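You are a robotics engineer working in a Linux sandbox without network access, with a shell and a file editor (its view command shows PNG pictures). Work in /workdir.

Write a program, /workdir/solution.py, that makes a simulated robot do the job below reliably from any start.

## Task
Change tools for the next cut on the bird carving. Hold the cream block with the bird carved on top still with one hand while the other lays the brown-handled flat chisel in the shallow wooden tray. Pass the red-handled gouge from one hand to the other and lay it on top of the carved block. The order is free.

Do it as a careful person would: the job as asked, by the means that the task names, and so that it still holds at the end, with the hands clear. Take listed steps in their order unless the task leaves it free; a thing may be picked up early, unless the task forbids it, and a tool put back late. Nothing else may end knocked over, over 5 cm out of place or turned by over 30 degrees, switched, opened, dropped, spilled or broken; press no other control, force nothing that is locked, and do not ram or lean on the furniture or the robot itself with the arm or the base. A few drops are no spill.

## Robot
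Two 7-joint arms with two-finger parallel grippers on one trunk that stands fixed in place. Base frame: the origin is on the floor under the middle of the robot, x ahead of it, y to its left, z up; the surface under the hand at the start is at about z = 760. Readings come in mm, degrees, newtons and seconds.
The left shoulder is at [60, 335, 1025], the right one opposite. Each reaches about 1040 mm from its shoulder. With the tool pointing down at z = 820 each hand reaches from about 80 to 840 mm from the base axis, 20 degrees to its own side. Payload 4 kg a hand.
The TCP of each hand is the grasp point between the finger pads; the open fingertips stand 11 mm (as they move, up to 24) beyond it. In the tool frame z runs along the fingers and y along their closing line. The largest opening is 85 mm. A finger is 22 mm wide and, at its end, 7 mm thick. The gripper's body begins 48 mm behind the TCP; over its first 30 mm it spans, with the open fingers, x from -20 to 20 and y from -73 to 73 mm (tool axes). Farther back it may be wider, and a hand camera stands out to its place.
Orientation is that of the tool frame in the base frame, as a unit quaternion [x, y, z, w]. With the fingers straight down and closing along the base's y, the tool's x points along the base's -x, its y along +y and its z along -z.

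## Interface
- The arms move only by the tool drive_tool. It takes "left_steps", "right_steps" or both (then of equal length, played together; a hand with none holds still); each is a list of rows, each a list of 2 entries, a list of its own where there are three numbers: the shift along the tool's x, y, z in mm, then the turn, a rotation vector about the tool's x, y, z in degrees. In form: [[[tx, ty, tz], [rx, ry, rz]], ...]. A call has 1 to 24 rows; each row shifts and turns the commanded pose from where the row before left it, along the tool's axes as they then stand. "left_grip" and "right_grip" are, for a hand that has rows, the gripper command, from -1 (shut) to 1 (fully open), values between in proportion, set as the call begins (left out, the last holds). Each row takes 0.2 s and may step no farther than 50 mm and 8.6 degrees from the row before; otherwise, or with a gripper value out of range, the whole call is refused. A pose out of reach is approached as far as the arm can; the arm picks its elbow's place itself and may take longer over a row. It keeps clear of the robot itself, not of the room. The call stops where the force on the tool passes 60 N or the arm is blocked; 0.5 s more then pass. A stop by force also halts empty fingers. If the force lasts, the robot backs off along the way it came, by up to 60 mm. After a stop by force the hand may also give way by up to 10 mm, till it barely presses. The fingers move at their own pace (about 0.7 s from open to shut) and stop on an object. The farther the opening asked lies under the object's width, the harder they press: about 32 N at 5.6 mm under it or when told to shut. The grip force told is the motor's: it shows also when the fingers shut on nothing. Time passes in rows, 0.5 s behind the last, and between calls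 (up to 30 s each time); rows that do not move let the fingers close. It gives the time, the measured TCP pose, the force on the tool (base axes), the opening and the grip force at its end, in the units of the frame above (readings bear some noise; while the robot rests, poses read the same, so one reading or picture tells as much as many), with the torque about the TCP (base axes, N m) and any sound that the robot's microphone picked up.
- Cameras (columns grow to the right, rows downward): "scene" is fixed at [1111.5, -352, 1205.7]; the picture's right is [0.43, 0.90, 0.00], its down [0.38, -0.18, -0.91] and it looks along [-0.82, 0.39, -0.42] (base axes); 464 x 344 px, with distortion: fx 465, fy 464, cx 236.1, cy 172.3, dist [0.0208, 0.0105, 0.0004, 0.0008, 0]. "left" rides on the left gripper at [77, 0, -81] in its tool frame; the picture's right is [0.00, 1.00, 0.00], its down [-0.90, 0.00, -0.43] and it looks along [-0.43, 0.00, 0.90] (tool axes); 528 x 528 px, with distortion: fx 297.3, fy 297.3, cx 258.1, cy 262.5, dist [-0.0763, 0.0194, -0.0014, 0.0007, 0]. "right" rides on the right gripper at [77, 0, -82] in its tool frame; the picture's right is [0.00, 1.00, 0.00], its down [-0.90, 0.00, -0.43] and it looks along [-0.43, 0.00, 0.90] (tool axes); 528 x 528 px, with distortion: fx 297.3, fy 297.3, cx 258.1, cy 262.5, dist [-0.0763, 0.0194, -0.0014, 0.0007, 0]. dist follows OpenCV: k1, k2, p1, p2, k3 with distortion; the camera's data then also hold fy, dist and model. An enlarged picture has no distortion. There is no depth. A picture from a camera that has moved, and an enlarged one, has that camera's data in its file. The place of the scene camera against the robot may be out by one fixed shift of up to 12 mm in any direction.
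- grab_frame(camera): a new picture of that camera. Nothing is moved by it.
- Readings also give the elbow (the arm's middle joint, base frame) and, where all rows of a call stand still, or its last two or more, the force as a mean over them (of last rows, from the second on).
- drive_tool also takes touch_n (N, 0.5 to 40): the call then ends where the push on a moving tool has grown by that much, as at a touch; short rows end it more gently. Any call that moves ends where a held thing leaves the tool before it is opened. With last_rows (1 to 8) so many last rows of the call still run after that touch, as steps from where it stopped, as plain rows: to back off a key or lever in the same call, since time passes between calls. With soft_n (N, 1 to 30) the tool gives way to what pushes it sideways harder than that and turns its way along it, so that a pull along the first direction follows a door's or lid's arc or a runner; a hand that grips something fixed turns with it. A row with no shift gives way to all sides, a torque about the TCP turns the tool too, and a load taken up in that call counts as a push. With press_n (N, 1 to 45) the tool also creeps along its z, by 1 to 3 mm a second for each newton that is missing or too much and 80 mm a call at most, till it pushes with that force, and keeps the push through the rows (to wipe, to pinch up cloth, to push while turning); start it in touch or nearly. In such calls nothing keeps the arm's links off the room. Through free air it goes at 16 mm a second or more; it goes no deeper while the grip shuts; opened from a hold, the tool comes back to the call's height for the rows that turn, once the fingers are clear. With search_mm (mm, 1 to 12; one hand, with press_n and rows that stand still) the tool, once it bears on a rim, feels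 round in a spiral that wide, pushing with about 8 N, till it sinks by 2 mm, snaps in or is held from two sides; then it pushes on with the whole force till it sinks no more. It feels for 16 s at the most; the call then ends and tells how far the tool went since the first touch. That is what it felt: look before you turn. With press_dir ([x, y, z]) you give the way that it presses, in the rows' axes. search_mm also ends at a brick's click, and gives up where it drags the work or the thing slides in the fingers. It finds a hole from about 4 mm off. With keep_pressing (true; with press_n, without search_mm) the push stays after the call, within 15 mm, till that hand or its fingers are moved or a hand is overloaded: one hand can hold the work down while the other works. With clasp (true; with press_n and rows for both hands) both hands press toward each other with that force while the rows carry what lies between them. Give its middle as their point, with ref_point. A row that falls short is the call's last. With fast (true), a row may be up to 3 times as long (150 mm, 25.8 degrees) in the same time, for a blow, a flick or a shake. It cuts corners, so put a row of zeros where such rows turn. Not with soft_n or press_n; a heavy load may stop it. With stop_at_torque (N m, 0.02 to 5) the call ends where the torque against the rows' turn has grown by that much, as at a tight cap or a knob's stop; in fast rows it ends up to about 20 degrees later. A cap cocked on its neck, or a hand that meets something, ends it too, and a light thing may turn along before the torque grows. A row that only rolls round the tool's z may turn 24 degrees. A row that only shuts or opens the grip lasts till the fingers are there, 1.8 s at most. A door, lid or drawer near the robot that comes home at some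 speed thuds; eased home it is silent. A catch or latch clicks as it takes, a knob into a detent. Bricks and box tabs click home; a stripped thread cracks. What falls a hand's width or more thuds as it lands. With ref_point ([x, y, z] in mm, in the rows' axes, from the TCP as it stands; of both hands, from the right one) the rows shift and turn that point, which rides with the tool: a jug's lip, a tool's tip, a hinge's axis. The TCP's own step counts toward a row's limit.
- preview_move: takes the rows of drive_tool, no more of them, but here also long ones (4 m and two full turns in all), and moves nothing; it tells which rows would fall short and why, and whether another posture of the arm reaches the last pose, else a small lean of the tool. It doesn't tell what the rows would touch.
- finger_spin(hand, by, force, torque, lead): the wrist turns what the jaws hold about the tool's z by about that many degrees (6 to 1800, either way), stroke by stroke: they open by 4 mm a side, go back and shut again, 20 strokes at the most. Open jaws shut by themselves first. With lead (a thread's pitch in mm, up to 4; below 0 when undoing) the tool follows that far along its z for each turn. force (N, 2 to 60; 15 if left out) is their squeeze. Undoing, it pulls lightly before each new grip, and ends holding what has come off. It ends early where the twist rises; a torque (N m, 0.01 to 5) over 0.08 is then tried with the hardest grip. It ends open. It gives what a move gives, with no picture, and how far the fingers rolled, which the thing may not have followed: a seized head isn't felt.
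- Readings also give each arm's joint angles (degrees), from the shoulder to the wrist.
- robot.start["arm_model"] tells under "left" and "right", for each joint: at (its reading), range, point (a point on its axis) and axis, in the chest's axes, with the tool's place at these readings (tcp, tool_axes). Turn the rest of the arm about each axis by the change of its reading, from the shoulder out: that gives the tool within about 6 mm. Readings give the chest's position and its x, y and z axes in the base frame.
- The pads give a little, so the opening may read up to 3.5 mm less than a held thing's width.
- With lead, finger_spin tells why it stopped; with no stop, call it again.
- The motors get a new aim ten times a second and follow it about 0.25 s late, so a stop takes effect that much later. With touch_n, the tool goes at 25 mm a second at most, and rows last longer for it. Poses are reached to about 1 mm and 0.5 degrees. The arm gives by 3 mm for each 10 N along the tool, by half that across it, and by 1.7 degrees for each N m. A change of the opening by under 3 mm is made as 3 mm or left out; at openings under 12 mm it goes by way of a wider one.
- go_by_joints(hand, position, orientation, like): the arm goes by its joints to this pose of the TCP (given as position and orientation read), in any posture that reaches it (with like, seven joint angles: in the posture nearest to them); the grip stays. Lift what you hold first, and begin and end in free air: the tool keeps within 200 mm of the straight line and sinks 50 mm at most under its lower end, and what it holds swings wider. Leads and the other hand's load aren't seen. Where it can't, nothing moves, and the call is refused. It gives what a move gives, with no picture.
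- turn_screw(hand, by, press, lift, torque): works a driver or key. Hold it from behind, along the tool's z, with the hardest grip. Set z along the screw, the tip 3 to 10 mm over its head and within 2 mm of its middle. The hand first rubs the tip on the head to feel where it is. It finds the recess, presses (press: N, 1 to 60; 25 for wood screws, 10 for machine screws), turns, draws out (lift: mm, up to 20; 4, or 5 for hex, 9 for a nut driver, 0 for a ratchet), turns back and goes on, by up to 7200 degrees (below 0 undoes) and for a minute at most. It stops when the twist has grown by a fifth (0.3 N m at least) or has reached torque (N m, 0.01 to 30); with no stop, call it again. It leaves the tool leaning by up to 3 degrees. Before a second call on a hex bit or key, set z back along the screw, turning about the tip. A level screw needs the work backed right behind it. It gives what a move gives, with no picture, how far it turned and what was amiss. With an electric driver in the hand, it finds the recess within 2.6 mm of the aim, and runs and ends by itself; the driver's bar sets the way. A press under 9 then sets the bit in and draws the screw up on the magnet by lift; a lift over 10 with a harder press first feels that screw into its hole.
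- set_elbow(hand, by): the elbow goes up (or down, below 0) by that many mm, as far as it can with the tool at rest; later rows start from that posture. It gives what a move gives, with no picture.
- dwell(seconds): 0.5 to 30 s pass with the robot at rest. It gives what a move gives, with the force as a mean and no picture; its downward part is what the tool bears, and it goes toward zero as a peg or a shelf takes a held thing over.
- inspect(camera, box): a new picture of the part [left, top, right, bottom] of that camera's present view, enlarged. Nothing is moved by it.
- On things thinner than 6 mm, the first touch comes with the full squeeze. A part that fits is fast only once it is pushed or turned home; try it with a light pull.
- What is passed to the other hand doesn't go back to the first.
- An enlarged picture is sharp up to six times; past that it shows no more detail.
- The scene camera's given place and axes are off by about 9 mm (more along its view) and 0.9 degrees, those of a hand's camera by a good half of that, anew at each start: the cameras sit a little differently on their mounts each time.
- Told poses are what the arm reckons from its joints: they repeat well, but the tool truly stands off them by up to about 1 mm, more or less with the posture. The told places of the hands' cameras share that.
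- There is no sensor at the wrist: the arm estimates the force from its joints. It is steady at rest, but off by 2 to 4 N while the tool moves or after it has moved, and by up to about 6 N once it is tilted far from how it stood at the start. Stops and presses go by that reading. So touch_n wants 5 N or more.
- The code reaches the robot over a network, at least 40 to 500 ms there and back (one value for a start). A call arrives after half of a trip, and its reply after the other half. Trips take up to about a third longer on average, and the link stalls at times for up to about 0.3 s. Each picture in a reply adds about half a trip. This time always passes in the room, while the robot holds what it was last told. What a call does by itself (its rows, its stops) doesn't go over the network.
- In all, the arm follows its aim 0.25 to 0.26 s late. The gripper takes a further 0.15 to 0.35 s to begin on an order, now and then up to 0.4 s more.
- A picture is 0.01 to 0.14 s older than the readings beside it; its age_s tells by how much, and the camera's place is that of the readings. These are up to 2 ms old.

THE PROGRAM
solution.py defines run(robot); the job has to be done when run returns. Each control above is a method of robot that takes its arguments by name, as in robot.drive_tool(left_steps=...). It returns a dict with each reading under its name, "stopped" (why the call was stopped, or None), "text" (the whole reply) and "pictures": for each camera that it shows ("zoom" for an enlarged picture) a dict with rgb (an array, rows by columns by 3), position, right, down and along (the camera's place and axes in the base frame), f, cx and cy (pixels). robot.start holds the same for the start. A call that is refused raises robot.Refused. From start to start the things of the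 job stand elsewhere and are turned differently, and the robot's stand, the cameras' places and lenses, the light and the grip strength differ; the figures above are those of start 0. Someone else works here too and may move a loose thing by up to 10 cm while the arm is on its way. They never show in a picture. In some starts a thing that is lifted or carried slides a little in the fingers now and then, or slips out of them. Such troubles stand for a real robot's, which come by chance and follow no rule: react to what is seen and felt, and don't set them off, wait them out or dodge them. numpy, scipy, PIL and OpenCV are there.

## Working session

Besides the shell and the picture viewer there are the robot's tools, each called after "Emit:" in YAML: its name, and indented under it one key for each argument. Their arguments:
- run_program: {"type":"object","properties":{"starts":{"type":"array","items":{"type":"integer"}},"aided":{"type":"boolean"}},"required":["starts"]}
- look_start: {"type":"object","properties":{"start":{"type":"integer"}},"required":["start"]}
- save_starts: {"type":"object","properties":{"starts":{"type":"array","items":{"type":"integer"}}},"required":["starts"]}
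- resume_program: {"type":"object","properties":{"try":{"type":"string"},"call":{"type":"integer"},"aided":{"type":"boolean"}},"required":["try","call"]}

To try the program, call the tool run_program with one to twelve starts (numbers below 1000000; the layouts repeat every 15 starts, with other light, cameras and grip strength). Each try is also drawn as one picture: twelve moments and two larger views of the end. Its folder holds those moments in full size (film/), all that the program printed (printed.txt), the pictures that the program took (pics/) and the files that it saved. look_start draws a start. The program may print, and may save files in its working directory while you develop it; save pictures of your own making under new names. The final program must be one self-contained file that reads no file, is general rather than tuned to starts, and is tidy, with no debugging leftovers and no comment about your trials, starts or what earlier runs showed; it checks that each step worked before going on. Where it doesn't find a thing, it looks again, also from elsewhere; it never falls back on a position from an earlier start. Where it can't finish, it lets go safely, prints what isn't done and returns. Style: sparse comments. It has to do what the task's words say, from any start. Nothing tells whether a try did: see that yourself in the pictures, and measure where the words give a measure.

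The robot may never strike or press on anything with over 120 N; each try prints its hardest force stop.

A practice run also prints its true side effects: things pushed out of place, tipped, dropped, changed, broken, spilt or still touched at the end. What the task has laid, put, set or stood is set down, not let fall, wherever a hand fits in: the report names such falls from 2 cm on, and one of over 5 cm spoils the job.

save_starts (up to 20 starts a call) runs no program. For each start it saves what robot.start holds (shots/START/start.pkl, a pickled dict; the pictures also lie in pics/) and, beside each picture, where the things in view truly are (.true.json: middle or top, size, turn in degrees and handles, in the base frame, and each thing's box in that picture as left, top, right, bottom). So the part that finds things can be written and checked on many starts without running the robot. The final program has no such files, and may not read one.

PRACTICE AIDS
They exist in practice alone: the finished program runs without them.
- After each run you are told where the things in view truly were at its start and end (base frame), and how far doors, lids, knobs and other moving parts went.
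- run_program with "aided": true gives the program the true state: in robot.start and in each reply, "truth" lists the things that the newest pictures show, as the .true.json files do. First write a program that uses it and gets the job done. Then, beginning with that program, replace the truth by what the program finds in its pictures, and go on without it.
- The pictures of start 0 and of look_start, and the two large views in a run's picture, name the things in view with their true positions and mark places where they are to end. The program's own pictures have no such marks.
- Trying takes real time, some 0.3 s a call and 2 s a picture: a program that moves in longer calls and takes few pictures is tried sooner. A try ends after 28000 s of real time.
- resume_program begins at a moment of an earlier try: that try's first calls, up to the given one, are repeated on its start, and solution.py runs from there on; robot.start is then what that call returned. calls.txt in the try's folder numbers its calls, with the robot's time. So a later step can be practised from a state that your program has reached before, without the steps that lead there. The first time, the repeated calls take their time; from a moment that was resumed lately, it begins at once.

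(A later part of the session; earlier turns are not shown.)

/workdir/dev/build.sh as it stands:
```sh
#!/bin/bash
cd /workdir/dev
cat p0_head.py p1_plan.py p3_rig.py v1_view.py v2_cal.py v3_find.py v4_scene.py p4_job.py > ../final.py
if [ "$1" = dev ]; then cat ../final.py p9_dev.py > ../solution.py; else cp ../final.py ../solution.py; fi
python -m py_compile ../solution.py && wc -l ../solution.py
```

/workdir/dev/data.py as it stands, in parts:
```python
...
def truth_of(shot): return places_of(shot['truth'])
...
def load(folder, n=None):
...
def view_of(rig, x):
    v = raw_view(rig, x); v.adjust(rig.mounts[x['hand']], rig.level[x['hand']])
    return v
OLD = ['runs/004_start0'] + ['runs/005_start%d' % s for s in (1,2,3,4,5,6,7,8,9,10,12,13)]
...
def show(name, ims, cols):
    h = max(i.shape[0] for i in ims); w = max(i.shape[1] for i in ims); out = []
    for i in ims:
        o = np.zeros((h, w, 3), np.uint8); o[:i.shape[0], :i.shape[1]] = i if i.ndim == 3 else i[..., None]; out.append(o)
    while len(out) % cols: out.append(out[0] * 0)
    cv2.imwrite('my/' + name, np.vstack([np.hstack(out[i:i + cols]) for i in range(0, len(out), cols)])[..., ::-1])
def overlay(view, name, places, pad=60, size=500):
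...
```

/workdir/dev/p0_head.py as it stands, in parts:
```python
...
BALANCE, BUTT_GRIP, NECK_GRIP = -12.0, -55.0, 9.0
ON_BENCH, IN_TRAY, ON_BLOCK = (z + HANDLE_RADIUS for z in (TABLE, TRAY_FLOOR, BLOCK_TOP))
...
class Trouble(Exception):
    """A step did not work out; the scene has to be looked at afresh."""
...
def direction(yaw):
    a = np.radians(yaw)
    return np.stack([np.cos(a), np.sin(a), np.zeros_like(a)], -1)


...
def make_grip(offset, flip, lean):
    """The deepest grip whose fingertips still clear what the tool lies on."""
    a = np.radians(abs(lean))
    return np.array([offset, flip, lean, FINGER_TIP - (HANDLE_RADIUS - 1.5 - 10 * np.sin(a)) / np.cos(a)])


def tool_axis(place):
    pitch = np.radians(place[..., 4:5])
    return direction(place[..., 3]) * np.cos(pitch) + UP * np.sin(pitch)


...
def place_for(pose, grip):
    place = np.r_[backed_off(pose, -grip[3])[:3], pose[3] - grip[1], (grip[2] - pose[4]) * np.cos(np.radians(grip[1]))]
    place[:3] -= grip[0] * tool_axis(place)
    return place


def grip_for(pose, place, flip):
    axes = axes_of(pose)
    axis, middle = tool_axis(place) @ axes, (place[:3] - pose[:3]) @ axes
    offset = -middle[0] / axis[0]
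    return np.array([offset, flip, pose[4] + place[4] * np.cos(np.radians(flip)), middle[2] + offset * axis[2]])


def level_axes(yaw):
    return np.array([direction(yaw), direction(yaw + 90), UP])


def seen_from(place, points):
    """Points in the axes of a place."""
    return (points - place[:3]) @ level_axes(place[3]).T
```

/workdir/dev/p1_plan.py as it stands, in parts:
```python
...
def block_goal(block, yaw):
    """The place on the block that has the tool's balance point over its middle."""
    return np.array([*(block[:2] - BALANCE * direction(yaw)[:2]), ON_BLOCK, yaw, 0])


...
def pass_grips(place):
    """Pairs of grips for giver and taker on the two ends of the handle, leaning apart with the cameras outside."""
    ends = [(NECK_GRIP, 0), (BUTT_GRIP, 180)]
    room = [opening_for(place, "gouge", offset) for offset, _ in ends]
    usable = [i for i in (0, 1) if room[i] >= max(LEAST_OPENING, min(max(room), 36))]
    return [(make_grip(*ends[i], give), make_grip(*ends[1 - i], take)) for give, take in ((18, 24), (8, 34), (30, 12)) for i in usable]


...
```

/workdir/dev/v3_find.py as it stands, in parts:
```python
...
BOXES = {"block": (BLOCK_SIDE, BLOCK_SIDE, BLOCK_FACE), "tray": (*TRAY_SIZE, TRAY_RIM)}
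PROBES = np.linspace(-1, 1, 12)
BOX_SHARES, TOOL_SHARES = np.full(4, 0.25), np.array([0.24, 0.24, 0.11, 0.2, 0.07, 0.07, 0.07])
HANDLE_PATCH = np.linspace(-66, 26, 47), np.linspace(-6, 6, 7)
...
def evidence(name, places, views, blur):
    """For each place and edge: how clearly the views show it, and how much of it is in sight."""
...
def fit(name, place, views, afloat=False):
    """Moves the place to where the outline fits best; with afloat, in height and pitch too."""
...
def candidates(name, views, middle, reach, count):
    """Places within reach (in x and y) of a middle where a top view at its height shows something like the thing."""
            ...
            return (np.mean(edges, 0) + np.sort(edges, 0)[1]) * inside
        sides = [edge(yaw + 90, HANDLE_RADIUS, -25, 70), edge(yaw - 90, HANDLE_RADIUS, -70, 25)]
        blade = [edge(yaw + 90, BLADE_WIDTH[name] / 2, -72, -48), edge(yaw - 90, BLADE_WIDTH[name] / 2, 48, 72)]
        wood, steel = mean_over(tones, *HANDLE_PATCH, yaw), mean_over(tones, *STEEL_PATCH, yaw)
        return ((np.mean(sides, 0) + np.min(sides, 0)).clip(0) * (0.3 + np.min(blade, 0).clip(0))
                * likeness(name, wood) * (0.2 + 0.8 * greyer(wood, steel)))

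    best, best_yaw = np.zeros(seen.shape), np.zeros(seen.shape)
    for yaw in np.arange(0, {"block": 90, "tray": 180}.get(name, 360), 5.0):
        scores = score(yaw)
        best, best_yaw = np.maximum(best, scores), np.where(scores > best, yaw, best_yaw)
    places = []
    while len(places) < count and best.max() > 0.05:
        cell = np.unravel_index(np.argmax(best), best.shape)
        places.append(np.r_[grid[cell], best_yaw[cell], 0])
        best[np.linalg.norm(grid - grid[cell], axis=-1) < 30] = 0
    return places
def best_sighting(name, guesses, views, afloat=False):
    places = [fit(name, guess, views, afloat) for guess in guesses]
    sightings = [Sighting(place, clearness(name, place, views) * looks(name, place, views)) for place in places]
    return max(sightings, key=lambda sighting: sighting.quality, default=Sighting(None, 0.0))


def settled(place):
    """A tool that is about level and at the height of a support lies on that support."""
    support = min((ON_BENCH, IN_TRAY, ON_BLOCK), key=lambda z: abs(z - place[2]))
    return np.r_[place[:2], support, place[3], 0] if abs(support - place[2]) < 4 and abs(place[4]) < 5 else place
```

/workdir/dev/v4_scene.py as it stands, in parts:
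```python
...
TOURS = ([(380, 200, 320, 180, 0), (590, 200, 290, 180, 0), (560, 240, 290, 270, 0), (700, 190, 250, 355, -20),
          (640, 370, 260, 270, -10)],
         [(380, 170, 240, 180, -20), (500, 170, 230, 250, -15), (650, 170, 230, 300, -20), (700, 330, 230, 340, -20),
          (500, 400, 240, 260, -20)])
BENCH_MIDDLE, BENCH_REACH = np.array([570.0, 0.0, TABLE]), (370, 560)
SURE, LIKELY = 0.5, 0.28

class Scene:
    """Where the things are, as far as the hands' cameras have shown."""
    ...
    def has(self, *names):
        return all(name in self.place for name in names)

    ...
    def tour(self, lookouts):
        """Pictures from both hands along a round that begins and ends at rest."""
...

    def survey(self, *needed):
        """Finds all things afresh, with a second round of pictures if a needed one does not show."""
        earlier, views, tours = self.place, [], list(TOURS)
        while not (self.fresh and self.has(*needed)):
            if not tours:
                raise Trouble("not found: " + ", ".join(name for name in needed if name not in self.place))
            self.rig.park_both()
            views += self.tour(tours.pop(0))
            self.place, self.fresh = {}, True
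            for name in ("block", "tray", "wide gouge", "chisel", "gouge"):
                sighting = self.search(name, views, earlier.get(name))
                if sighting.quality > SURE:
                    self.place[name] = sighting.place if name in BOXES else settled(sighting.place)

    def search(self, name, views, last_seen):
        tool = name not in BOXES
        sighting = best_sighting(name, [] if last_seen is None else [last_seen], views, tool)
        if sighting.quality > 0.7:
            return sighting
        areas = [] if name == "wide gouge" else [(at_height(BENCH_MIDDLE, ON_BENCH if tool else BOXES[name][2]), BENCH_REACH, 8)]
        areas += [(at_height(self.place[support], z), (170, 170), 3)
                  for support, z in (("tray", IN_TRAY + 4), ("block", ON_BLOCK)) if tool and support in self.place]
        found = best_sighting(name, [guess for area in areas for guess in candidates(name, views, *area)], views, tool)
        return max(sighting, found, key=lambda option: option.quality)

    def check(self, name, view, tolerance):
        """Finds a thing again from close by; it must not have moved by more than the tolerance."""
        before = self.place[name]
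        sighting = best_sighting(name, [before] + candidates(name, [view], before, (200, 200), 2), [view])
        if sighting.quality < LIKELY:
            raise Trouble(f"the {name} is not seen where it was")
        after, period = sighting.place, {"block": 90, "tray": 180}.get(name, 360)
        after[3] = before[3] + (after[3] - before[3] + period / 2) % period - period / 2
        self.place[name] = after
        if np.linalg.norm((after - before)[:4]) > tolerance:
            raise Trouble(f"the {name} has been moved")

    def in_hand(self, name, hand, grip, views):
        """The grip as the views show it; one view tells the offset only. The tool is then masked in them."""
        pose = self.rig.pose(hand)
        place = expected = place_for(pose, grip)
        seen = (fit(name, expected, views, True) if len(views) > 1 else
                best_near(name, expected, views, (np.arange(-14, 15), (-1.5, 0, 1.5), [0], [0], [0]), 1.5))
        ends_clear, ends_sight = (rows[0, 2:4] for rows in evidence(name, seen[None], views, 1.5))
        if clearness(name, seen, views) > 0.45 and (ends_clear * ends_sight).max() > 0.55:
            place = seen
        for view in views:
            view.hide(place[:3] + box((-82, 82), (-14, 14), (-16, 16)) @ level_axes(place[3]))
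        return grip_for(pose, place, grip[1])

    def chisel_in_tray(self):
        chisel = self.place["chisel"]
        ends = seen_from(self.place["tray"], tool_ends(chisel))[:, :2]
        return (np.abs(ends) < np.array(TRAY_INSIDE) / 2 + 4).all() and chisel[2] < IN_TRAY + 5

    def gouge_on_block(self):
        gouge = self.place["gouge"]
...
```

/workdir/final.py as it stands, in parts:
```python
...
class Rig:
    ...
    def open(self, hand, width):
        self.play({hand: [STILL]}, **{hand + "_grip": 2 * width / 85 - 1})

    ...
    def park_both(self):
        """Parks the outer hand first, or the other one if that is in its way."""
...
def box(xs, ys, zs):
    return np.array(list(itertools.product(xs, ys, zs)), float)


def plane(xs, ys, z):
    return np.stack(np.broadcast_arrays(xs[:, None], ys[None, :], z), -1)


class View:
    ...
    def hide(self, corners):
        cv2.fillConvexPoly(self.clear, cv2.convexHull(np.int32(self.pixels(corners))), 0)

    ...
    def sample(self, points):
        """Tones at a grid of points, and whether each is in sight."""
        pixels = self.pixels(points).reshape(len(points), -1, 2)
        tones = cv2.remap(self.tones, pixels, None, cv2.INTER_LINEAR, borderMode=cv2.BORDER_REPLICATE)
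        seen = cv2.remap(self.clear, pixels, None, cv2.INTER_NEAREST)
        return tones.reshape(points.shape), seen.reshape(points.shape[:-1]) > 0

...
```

```bash
cd /workdir && python - <<'EOF'
s = open('dev/v4_scene.py').read()
old = s[s.index('    def check(self, name, view'):s.index('    def chisel_in_tray')]
new = '''    def check(self, name, view, tolerance):
        """Finds a thing again from close by; it must not have moved by more than the tolerance."""
        before = self.place[name]
        sighting = best_sighting(name, [before], [view])
        if sighting.quality < SURE:
            sighting = best_sighting(name, [before] + candidates(name, [view], before, (200, 200), 3), [view])
        if sighting.quality < LIKELY:
            raise Trouble(f"the {name} is not seen where it was")
        after, period = sighting.place, SYMMETRY.get(name, 360)
        after[3] = before[3] + (after[3] - before[3] + period / 2) % period - period / 2
        self.place[name] = after
        if np.linalg.norm((after - before)[:4]) > tolerance:
            raise Trouble(f"the {name} has been moved")

    def in_hand(self, name, hand, grip, views):
        """The grip as the views show it, in which the tool is then masked.

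        The tool may have slid along, sunk, or tipped toward its heavy end.
        """
        pose = self.rig.pose(hand)
        tipping = np.sign(round(grip[0] - BALANCE, -1)) * np.cos(np.radians(grip[1]))
        slides = box(np.arange(-12, 13, 1.5), tipping * np.arange(0, 13, 2), np.arange(0, 9, 2))
        grips = grip + np.insert(slides, 1, 0, axis=1)
        places = np.array([place_for(pose, option) for option in grips])
        clear, sight = evidence(name, places, views, 1.5)
        best = np.argmax(np.where(sight > 0, clear, 0.6) @ TOOL_SHARES - np.abs(slides) @ [5e-3, 2.5e-3, 2.5e-3])
        for view in views:
            view.hide(places[best, :3] + box((-82, 82), (-14, 14), (-16, 16)) @ level_axes(places[best, 3]))
        return grips[best]

'''
s = s.replace(old, new)
old = s[s.index('    def survey(self, *needed):'):s.index('    def search(self')]
new = '''    def survey(self, *needed):
        """Finds all things afresh, with a second round of pictures if a needed one does not show clearly."""
        if self.fresh and self.has(*needed):
            return
        earlier, views = self.place, []
        for lookouts in TOURS:
            self.rig.park_both()
            views += self.tour(lookouts)
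            self.place, self.fresh, quality = {}, True, {}
            for name in ("block", "tray", "wide gouge", "chisel", "gouge"):
                place, quality[name] = self.search(name, views, earlier.get(name))
                if quality[name] > FAIR:
                    self.place[name] = place if name in BOXES else settled(place)
            if all(quality[name] > SURE for name in needed):
                return
        if not self.has(*needed):
            raise Trouble("not found: " + ", ".join(name for name in needed if name not in self.place))

'''
s = s.replace(old, new)
s = s.replace('SURE, LIKELY = 0.5, 0.28', 'SURE, FAIR, LIKELY = 0.65, 0.5, 0.3')
s = s.replace('if sighting.quality > 0.7:', 'if sighting.quality > SURE:')
open('dev/v4_scene.py', 'w').write(s)

s = open('dev/v3_find.py').read()
s = s.replace('''PROBES = ''', '''SYMMETRY = {"block": 90, "tray": 180}
PROBES = ''')
s = s.replace('{"block": 90, "tray": 180}.get(name, 360), 5.0', 'SYMMETRY.get(name, 360), 5.0')
s = s.replace('np.array([0.24, 0.24, 0.11, 0.2, 0.07, 0.07, 0.07])', 'np.array([0.17, 0.17, 0.17, 0.17, 0.09, 0.09, 0.14])')
open('dev/v3_find.py', 'w').write(s)

s = open('dev/p0_head.py').read()
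s = s[:s.index('def grip_for(')] + s[s.index('def level_axes('):]
open('dev/p0_head.py', 'w').write(s)

s = open('dev/p1_plan.py').read()
s = s.replace('''    return [(make_grip(*ends[i], give), make_grip(*ends[1 - i], take)) for give, take in ((18, 24), (8, 34), (30, 12)) for i in usable]''',
'''    return [(make_grip(*ends[i], give), make_grip(*ends[1 - i], take) - [0, 0, 0, 3])
            for give, take in ((18, 24), (8, 34), (30, 12)) for i in usable]''')
s = s.replace('''    """The place on the block that has the tool's balance point over its middle."""
    return np.array([*(block[:2] - BALANCE * direction(yaw)[:2]), ON_BLOCK, yaw, 0])''', '''    return np.array([*block[:2], ON_BLOCK, yaw, 0])''')
open('dev/p1_plan.py', 'w').write(s)
EOF
cat > dev/t20.py <<'EOF'
exec(open('/workdir/dev/data.py').read())
import copy
stats = {}
for r in OLD + ['runs/006_start15', 'runs/006_start26']:
    rig, shots = load(r); scene = Scene(rig)
    if r in OLD: todo = [(i, x['tag'].split()[1], x['grip'], x['tag'].endswith('meeting')) for i, x in enumerate(shots) if x['tag'].endswith(('meeting', 'over'))]
    else: todo = [(45 if '15' in r else 31, 'gouge', make_grip(9, 0, 18), True)]
    for i, name, grip, stereo in todo:
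        x = shots[i]; rig.now = x['now']; t = truth_of(x)[name]; pose = rig.pose(x['hand'])
        for sl in ((0, 0, 0, 0), (0, 0, 4, 0), (0, 0, 0, 5), (0, 0, 5, 3), (6, 0, 0, 0), (-6, 0, 0, 0)):
            sl = np.array(sl, float); sl[2] *= np.sign(round(grip[0] - BALANCE, -1)) * np.cos(np.radians(grip[1]))
            views = [view_of(rig, shots[i + k]) for k in range(1 + stereo)]; rig.now = x['now']
            g = scene.in_hand(name, x['hand'], grip - sl, views); p = place_for(pose, g)
            other = (9 if grip[0] < 0 else -55) if stereo else 0
            stats.setdefault((name, int(round(grip[0] / 8)) * 8, grip[1], stereo, bool(sl.any())), []).append(seen_from(t, p[:3] + other * tool_axis(p))[[0, 2]] - [other, 0])
for k, e in sorted(stats.items()):
    e = np.array(e); print(k, len(e), 'mean', e.mean(0), 'sd', e.std(0), 'min', e.min(0), 'max', e.max(0))
EOF
python dev/t20.py
```

```text
('chisel', -16, np.float64(0.0), False, False) 10 mean [ 3.  -3.5] sd [3.7 3.4] min [-0.4 -8.1] max [8.5 1. ]
('chisel', -16, np.float64(0.0), False, True) 20 mean [ 3.5 -1.6] sd [4.5 3.5] min [-2.6 -7.5] max [11.4  5.9]
('chisel', -16, np.float64(180.0), False, False) 18 mean [ 1.1 -0.2] sd [1.5 1.4] min [-1.4 -2.7] max [4.1 2.4]
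('chisel', -16, np.float64(180.0), False, True) 36 mean [0.5 0.9] sd [1.6 2.4] min [-3.3 -2.7] max [4.1 7.4]
('gouge', -56, np.float64(180.0), False, False) 5 mean [0.6 0.1] sd [1.9 0.5] min [-1.5 -0.2] max [4. 1.]
('gouge', -56, np.float64(180.0), False, True) 25 mean [-0.9  1.2] sd [4.3 2. ] min [-17.8  -0.9] max [4. 7.]
('gouge', -56, np.float64(180.0), True, False) 7 mean [-0.   0.6] sd [0.8 0.4] min [-1.5 -0. ] max [0.7 1.1]
('gouge', -56, np.float64(180.0), True, True) 35 mean [0.3 0.6] sd [0.9 0.8] min [-1.5 -1.3] max [2.7 2.3]
('gouge', 8, np.float64(0.0), False, False) 7 mean [-2.4 -0.3] sd [2.4 0.9] min [-6.9 -1.5] max [0.7 1.3]
('gouge', 8, np.float64(0.0), False, True) 35 mean [-1.1  0.6] sd [3.7 2. ] min [-9.6 -5.7] max [7.6 4.6]
('gouge', 8, np.float64(0.0), True, False) 8 mean [0.3 0.7] sd [1.  0.4] min [-0.9  0.1] max [2.4 1.2]
('gouge', 8, np.float64(0.0), True, True) 40 mean [0.2 1.7] sd [1.1 1.4] min [-1.7  0.1] max [2.7 5.7]
```

```bash
cd /workdir && cat > dev/t21.py <<'EOF'
exec(open('/workdir/dev/data.py').read())
acc = {}
for r in OLD + ['runs/006_start15', 'runs/006_start26']:
    rig, shots = load(r)
    for i, x in enumerate(shots):
        T = truth_of(x); v = None
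        for name in ('chisel', 'gouge'):
            if name not in T: continue
            t = settled(T[name]); v = v or view_of(rig, x)
            loc = seen_from(t, v.eye)
            if t[2] not in (ON_BENCH, IN_TRAY) or loc[2] > 330 or np.hypot(*loc[:2]) > 0.5 * loc[2]: continue
            t = fit(name, t, [v])
            g = t[:3] + plane(np.arange(-85, 85, .25), np.arange(-20, 20, .25), 0.0) @ level_axes(t[3])
            tones, seen = v.sample(g)
            if seen.mean() < 1: continue
            gy = np.gradient(tones, axis=1); gx = np.gradient(tones, axis=0)
            acc.setdefault(name, []).append(np.stack([np.sqrt(gy ** 2 @ [16, 80, 50]), np.sqrt(gx ** 2 @ [16, 80, 50]), tones[..., 1]], -1))
ims = []
for name, a in acc.items():
    m = np.median(a, 0); print(name, len(a))
    for s in (-72, -66, -58, -50, -40, -30, -20, -10, 0, 10, 15, 20, 25, 30, 38, 48, 55, 62, 70):
        row = m[int((s + 85) * 4) - 4:int((s + 85) * 4) + 4, :, 0].mean(0); row = row + row[::-1]
        lo = 80 + (28 if s < 33 else 6)
        print(s, '%.1f' % ((lo + np.argmax(row[lo:]) - 79.5) / 4), end=' | ')
    print()
    ims += [np.uint8(np.clip(m[..., k].T * 900, 0, 255)) for k in (0, 1)]
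show('a.png', ims, 1)
EOF
python dev/t21.py
```

```text
chisel 38
-72 8.9 | -66 10.4 | -58 10.9 | -50 10.6 | -40 10.9 | -30 10.9 | -20 10.9 | -10 10.9 | 0 10.9 | 10 10.9 | 15 10.9 | 20 10.9 | 25 10.4 | 30 9.4 | 38 6.6 | 48 5.4 | 55 5.9 | 62 5.9 | 70 5.9 | 
gouge 1
-72 9.4 | -66 9.9 | -58 10.6 | -50 10.6 | -40 10.6 | -30 11.1 | -20 10.9 | -10 11.1 | 0 10.9 | 10 10.9 | 15 11.4 | 20 10.6 | 25 10.4 | 30 9.4 | 38 7.6 | 48 3.6 | 55 2.9 | 62 3.4 | 70 3.1 | 
```

```bash
cd /workdir && cat > dev/t22.py <<'EOF'
exec(open('/workdir/dev/data.py').read())
ims = []
for r in OLD:
    rig, shots = load(r); scene = Scene(rig)
    for i, x in enumerate(shots):
        if x['tag'] in ('hand chisel over', 'hand gouge over') and x['grip'][1] == 0:
            name = x['tag'].split()[1]; rig.now = x['now']; pose = rig.pose(x['hand'])
            g = scene.in_hand(name, x['hand'], x['grip'], [view_of(rig, x)]); v = view_of(rig, x)
            P = np.array([place_for(pose, x['grip']), place_for(pose, g)]); c, s = evidence(name, P, [v], 1.5)
            print(r[9:], name, g - x['grip'], c.round(2).tolist(), s[0].round(1).tolist())
            if np.abs(g - x['grip']).max() > 2.5: ims.append(overlay(v, name, P, 15, 600))
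show('a.png', ims[:6], 6)
EOF
python dev/t22.py
```

```text
start2 chisel [-1.5  0.   0.   0. ] [[0.0, 0.0, 0.0, 0.57, 0.98, 0.98, 0.33], [0.93, 0.92, 0.0, 0.16, 0.97, 0.97, 0.93]] [0.0, 0.0, 0.0, 1.0, 1.0, 1.0, 1.0]
start2 gouge [-1.5  0.   0.   0. ] [[0.0, 0.87, 0.53, 1.01, 0.92, 0.94, 0.36], [0.0, 0.87, 0.43, 0.94, 0.92, 0.92, 0.69]] [0.0, 0.2, 1.0, 1.0, 1.0, 1.0, 1.0]
start4 gouge [3. 0. 0. 0.] [[0.0, 0.62, 0.07, 0.12, 1.0, 1.0, 0.42], [0.0, 0.64, 0.0, 1.0, 0.99, 1.0, 0.97]] [0.0, 0.5, 1.0, 1.0, 1.0, 1.0, 1.0]
start6 chisel [-6.  0.  0.  4.] [[0.0, 0.0, 0.0, 0.73, 1.0, 1.01, 1.02], [0.93, 0.94, 0.0, 0.93, 0.97, 0.96, 0.94]] [0.0, 0.0, 0.0, 1.0, 1.0, 1.0, 1.0]
start7 chisel [3. 0. 0. 8.] [[0.0, 0.0, 0.0, 0.66, 1.0, 1.0, 0.98], [0.88, 0.96, 0.0, 0.87, 1.01, 1.0, 0.87]] [0.0, 0.0, 0.0, 1.0, 1.0, 1.0, 1.0]
start7 gouge [7.5 0.  0.  0. ] [[0.68, 0.0, 0.08, -0.04, 0.98, 0.91, 0.43], [0.7, 0.88, 0.42, 0.97, 0.97, 0.95, 0.72]] [0.2, 0.0, 1.0, 1.0, 1.0, 1.0, 1.0]
start8 chisel [-9.  0.  0.  8.] [[0.0, 0.0, 0.0, 0.94, 1.02, 1.02, 0.89], [0.92, 0.95, 0.0, 0.97, 0.84, 0.84, 0.9]] [0.0, 0.0, 0.0, 1.0, 1.0, 1.0, 1.0]
start8 gouge [3. 0. 2. 0.] [[0.0, 0.95, 0.0, -0.05, 0.93, 0.76, 0.82], [0.0, 0.89, 0.0, 1.0, 0.99, 0.81, 0.64]] [0.0, 0.2, 0.0, 1.0, 1.0, 1.0, 1.0]
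start10 gouge [3. 0. 0. 0.] [[0.94, 0.0, 0.07, 0.41, 0.97, 0.98, 0.75], [0.93, 0.0, 0.25, 0.99, 0.99, 0.98, 0.63]] [0.2, 0.0, 1.0, 1.0, 1.0, 1.0, 1.0]
start12 chisel [0. 0. 0. 0.] [[0.0, 0.0, 0.0, 0.93, 0.99, 0.7, 0.99], [0.0, 0.0, 0.0, 0.93, 0.99, 0.7, 0.99]] [0.0, 0.0, 0.0, 1.0, 1.0, 1.0, 1.0]
start12 gouge [0. 0. 0. 0.] [[0.0, 0.94, 0.0, 0.74, 0.86, 0.88, 0.75], [0.0, 0.94, 0.0, 0.74, 0.86, 0.88, 0.75]] [0.0, 0.2, 0.0, 1.0, 1.0, 1.0, 1.0]
start13 gouge [1.5 0.  0.  0. ] [[0.0, 0.55, 0.11, 0.24, 0.93, 0.99, 0.97], [0.0, 0.54, 0.17, 0.71, 0.93, 1.0, 0.88]] [0.0, 0.2, 1.0, 1.0, 1.0, 1.0, 1.0]
```

```bash
cd /workdir && python - <<'EOF'
s = open('dev/v4_scene.py').read()
s = s.replace('''        best = np.argmax(np.where(sight > 0, clear, 0.6) @ TOOL_SHARES - np.abs(slides) @ [5e-3, 2.5e-3, 2.5e-3])
''', '''        shares = TOOL_SHARES * ((sight > 0).mean(0) > 0.9)
        best = np.argmax(clear @ shares - np.abs(slides) @ [1e-2, 5e-3, 5e-3] / len(views))
''')
open('dev/v4_scene.py', 'w').write(s)
EOF
python dev/t20.py; dev/build.sh dev
```

```text
('chisel', -16, np.float64(0.0), False, False) 10 mean [-0.6  0.3] sd [0.9 0.7] min [-2.1 -0.4] max [0.5 1.3]
('chisel', -16, np.float64(0.0), False, True) 20 mean [0. 2.] sd [2.6 2.3] min [-2.6 -1.9] max [8.  5.9]
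('chisel', -16, np.float64(180.0), False, False) 18 mean [0.9 0.3] sd [0.8 1.2] min [-0.2 -1.6] max [2.4 2.8]
('chisel', -16, np.float64(180.0), False, True) 36 mean [0.5 1.5] sd [3.4 2.7] min [-8.1 -5.4] max [10.5  7.4]
('gouge', -56, np.float64(180.0), False, False) 5 mean [-0.3  0.1] sd [1.  0.4] min [-1.5 -0.2] max [1. 1.]
('gouge', -56, np.float64(180.0), False, True) 25 mean [-0.   0.5] sd [2.2 1.3] min [-3.6 -1.9] max [7.9 2.8]
('gouge', -56, np.float64(180.0), True, False) 7 mean [-0.   0.6] sd [0.8 0.4] min [-1.5 -0. ] max [0.7 1.1]
('gouge', -56, np.float64(180.0), True, True) 35 mean [0.3 0.6] sd [0.9 0.8] min [-1.5 -1.3] max [2.7 2.3]
('gouge', 8, np.float64(0.0), False, False) 7 mean [-1.5 -0.4] sd [2.1 1. ] min [-5.4 -1.9] max [0.7 1.3]
('gouge', 8, np.float64(0.0), False, True) 35 mean [-0.   0.6] sd [4.3 2.1] min [-7.3 -3.9] max [10.8  4.5]
('gouge', 8, np.float64(0.0), True, False) 8 mean [0.3 0.7] sd [1.  0.4] min [-0.9  0.1] max [2.4 1.2]
('gouge', 8, np.float64(0.0), True, True) 40 mean [0.2 1.7] sd [1.1 1.4] min [-1.7  0.1] max [2.7 5.7]
1386 ../solution.py
```

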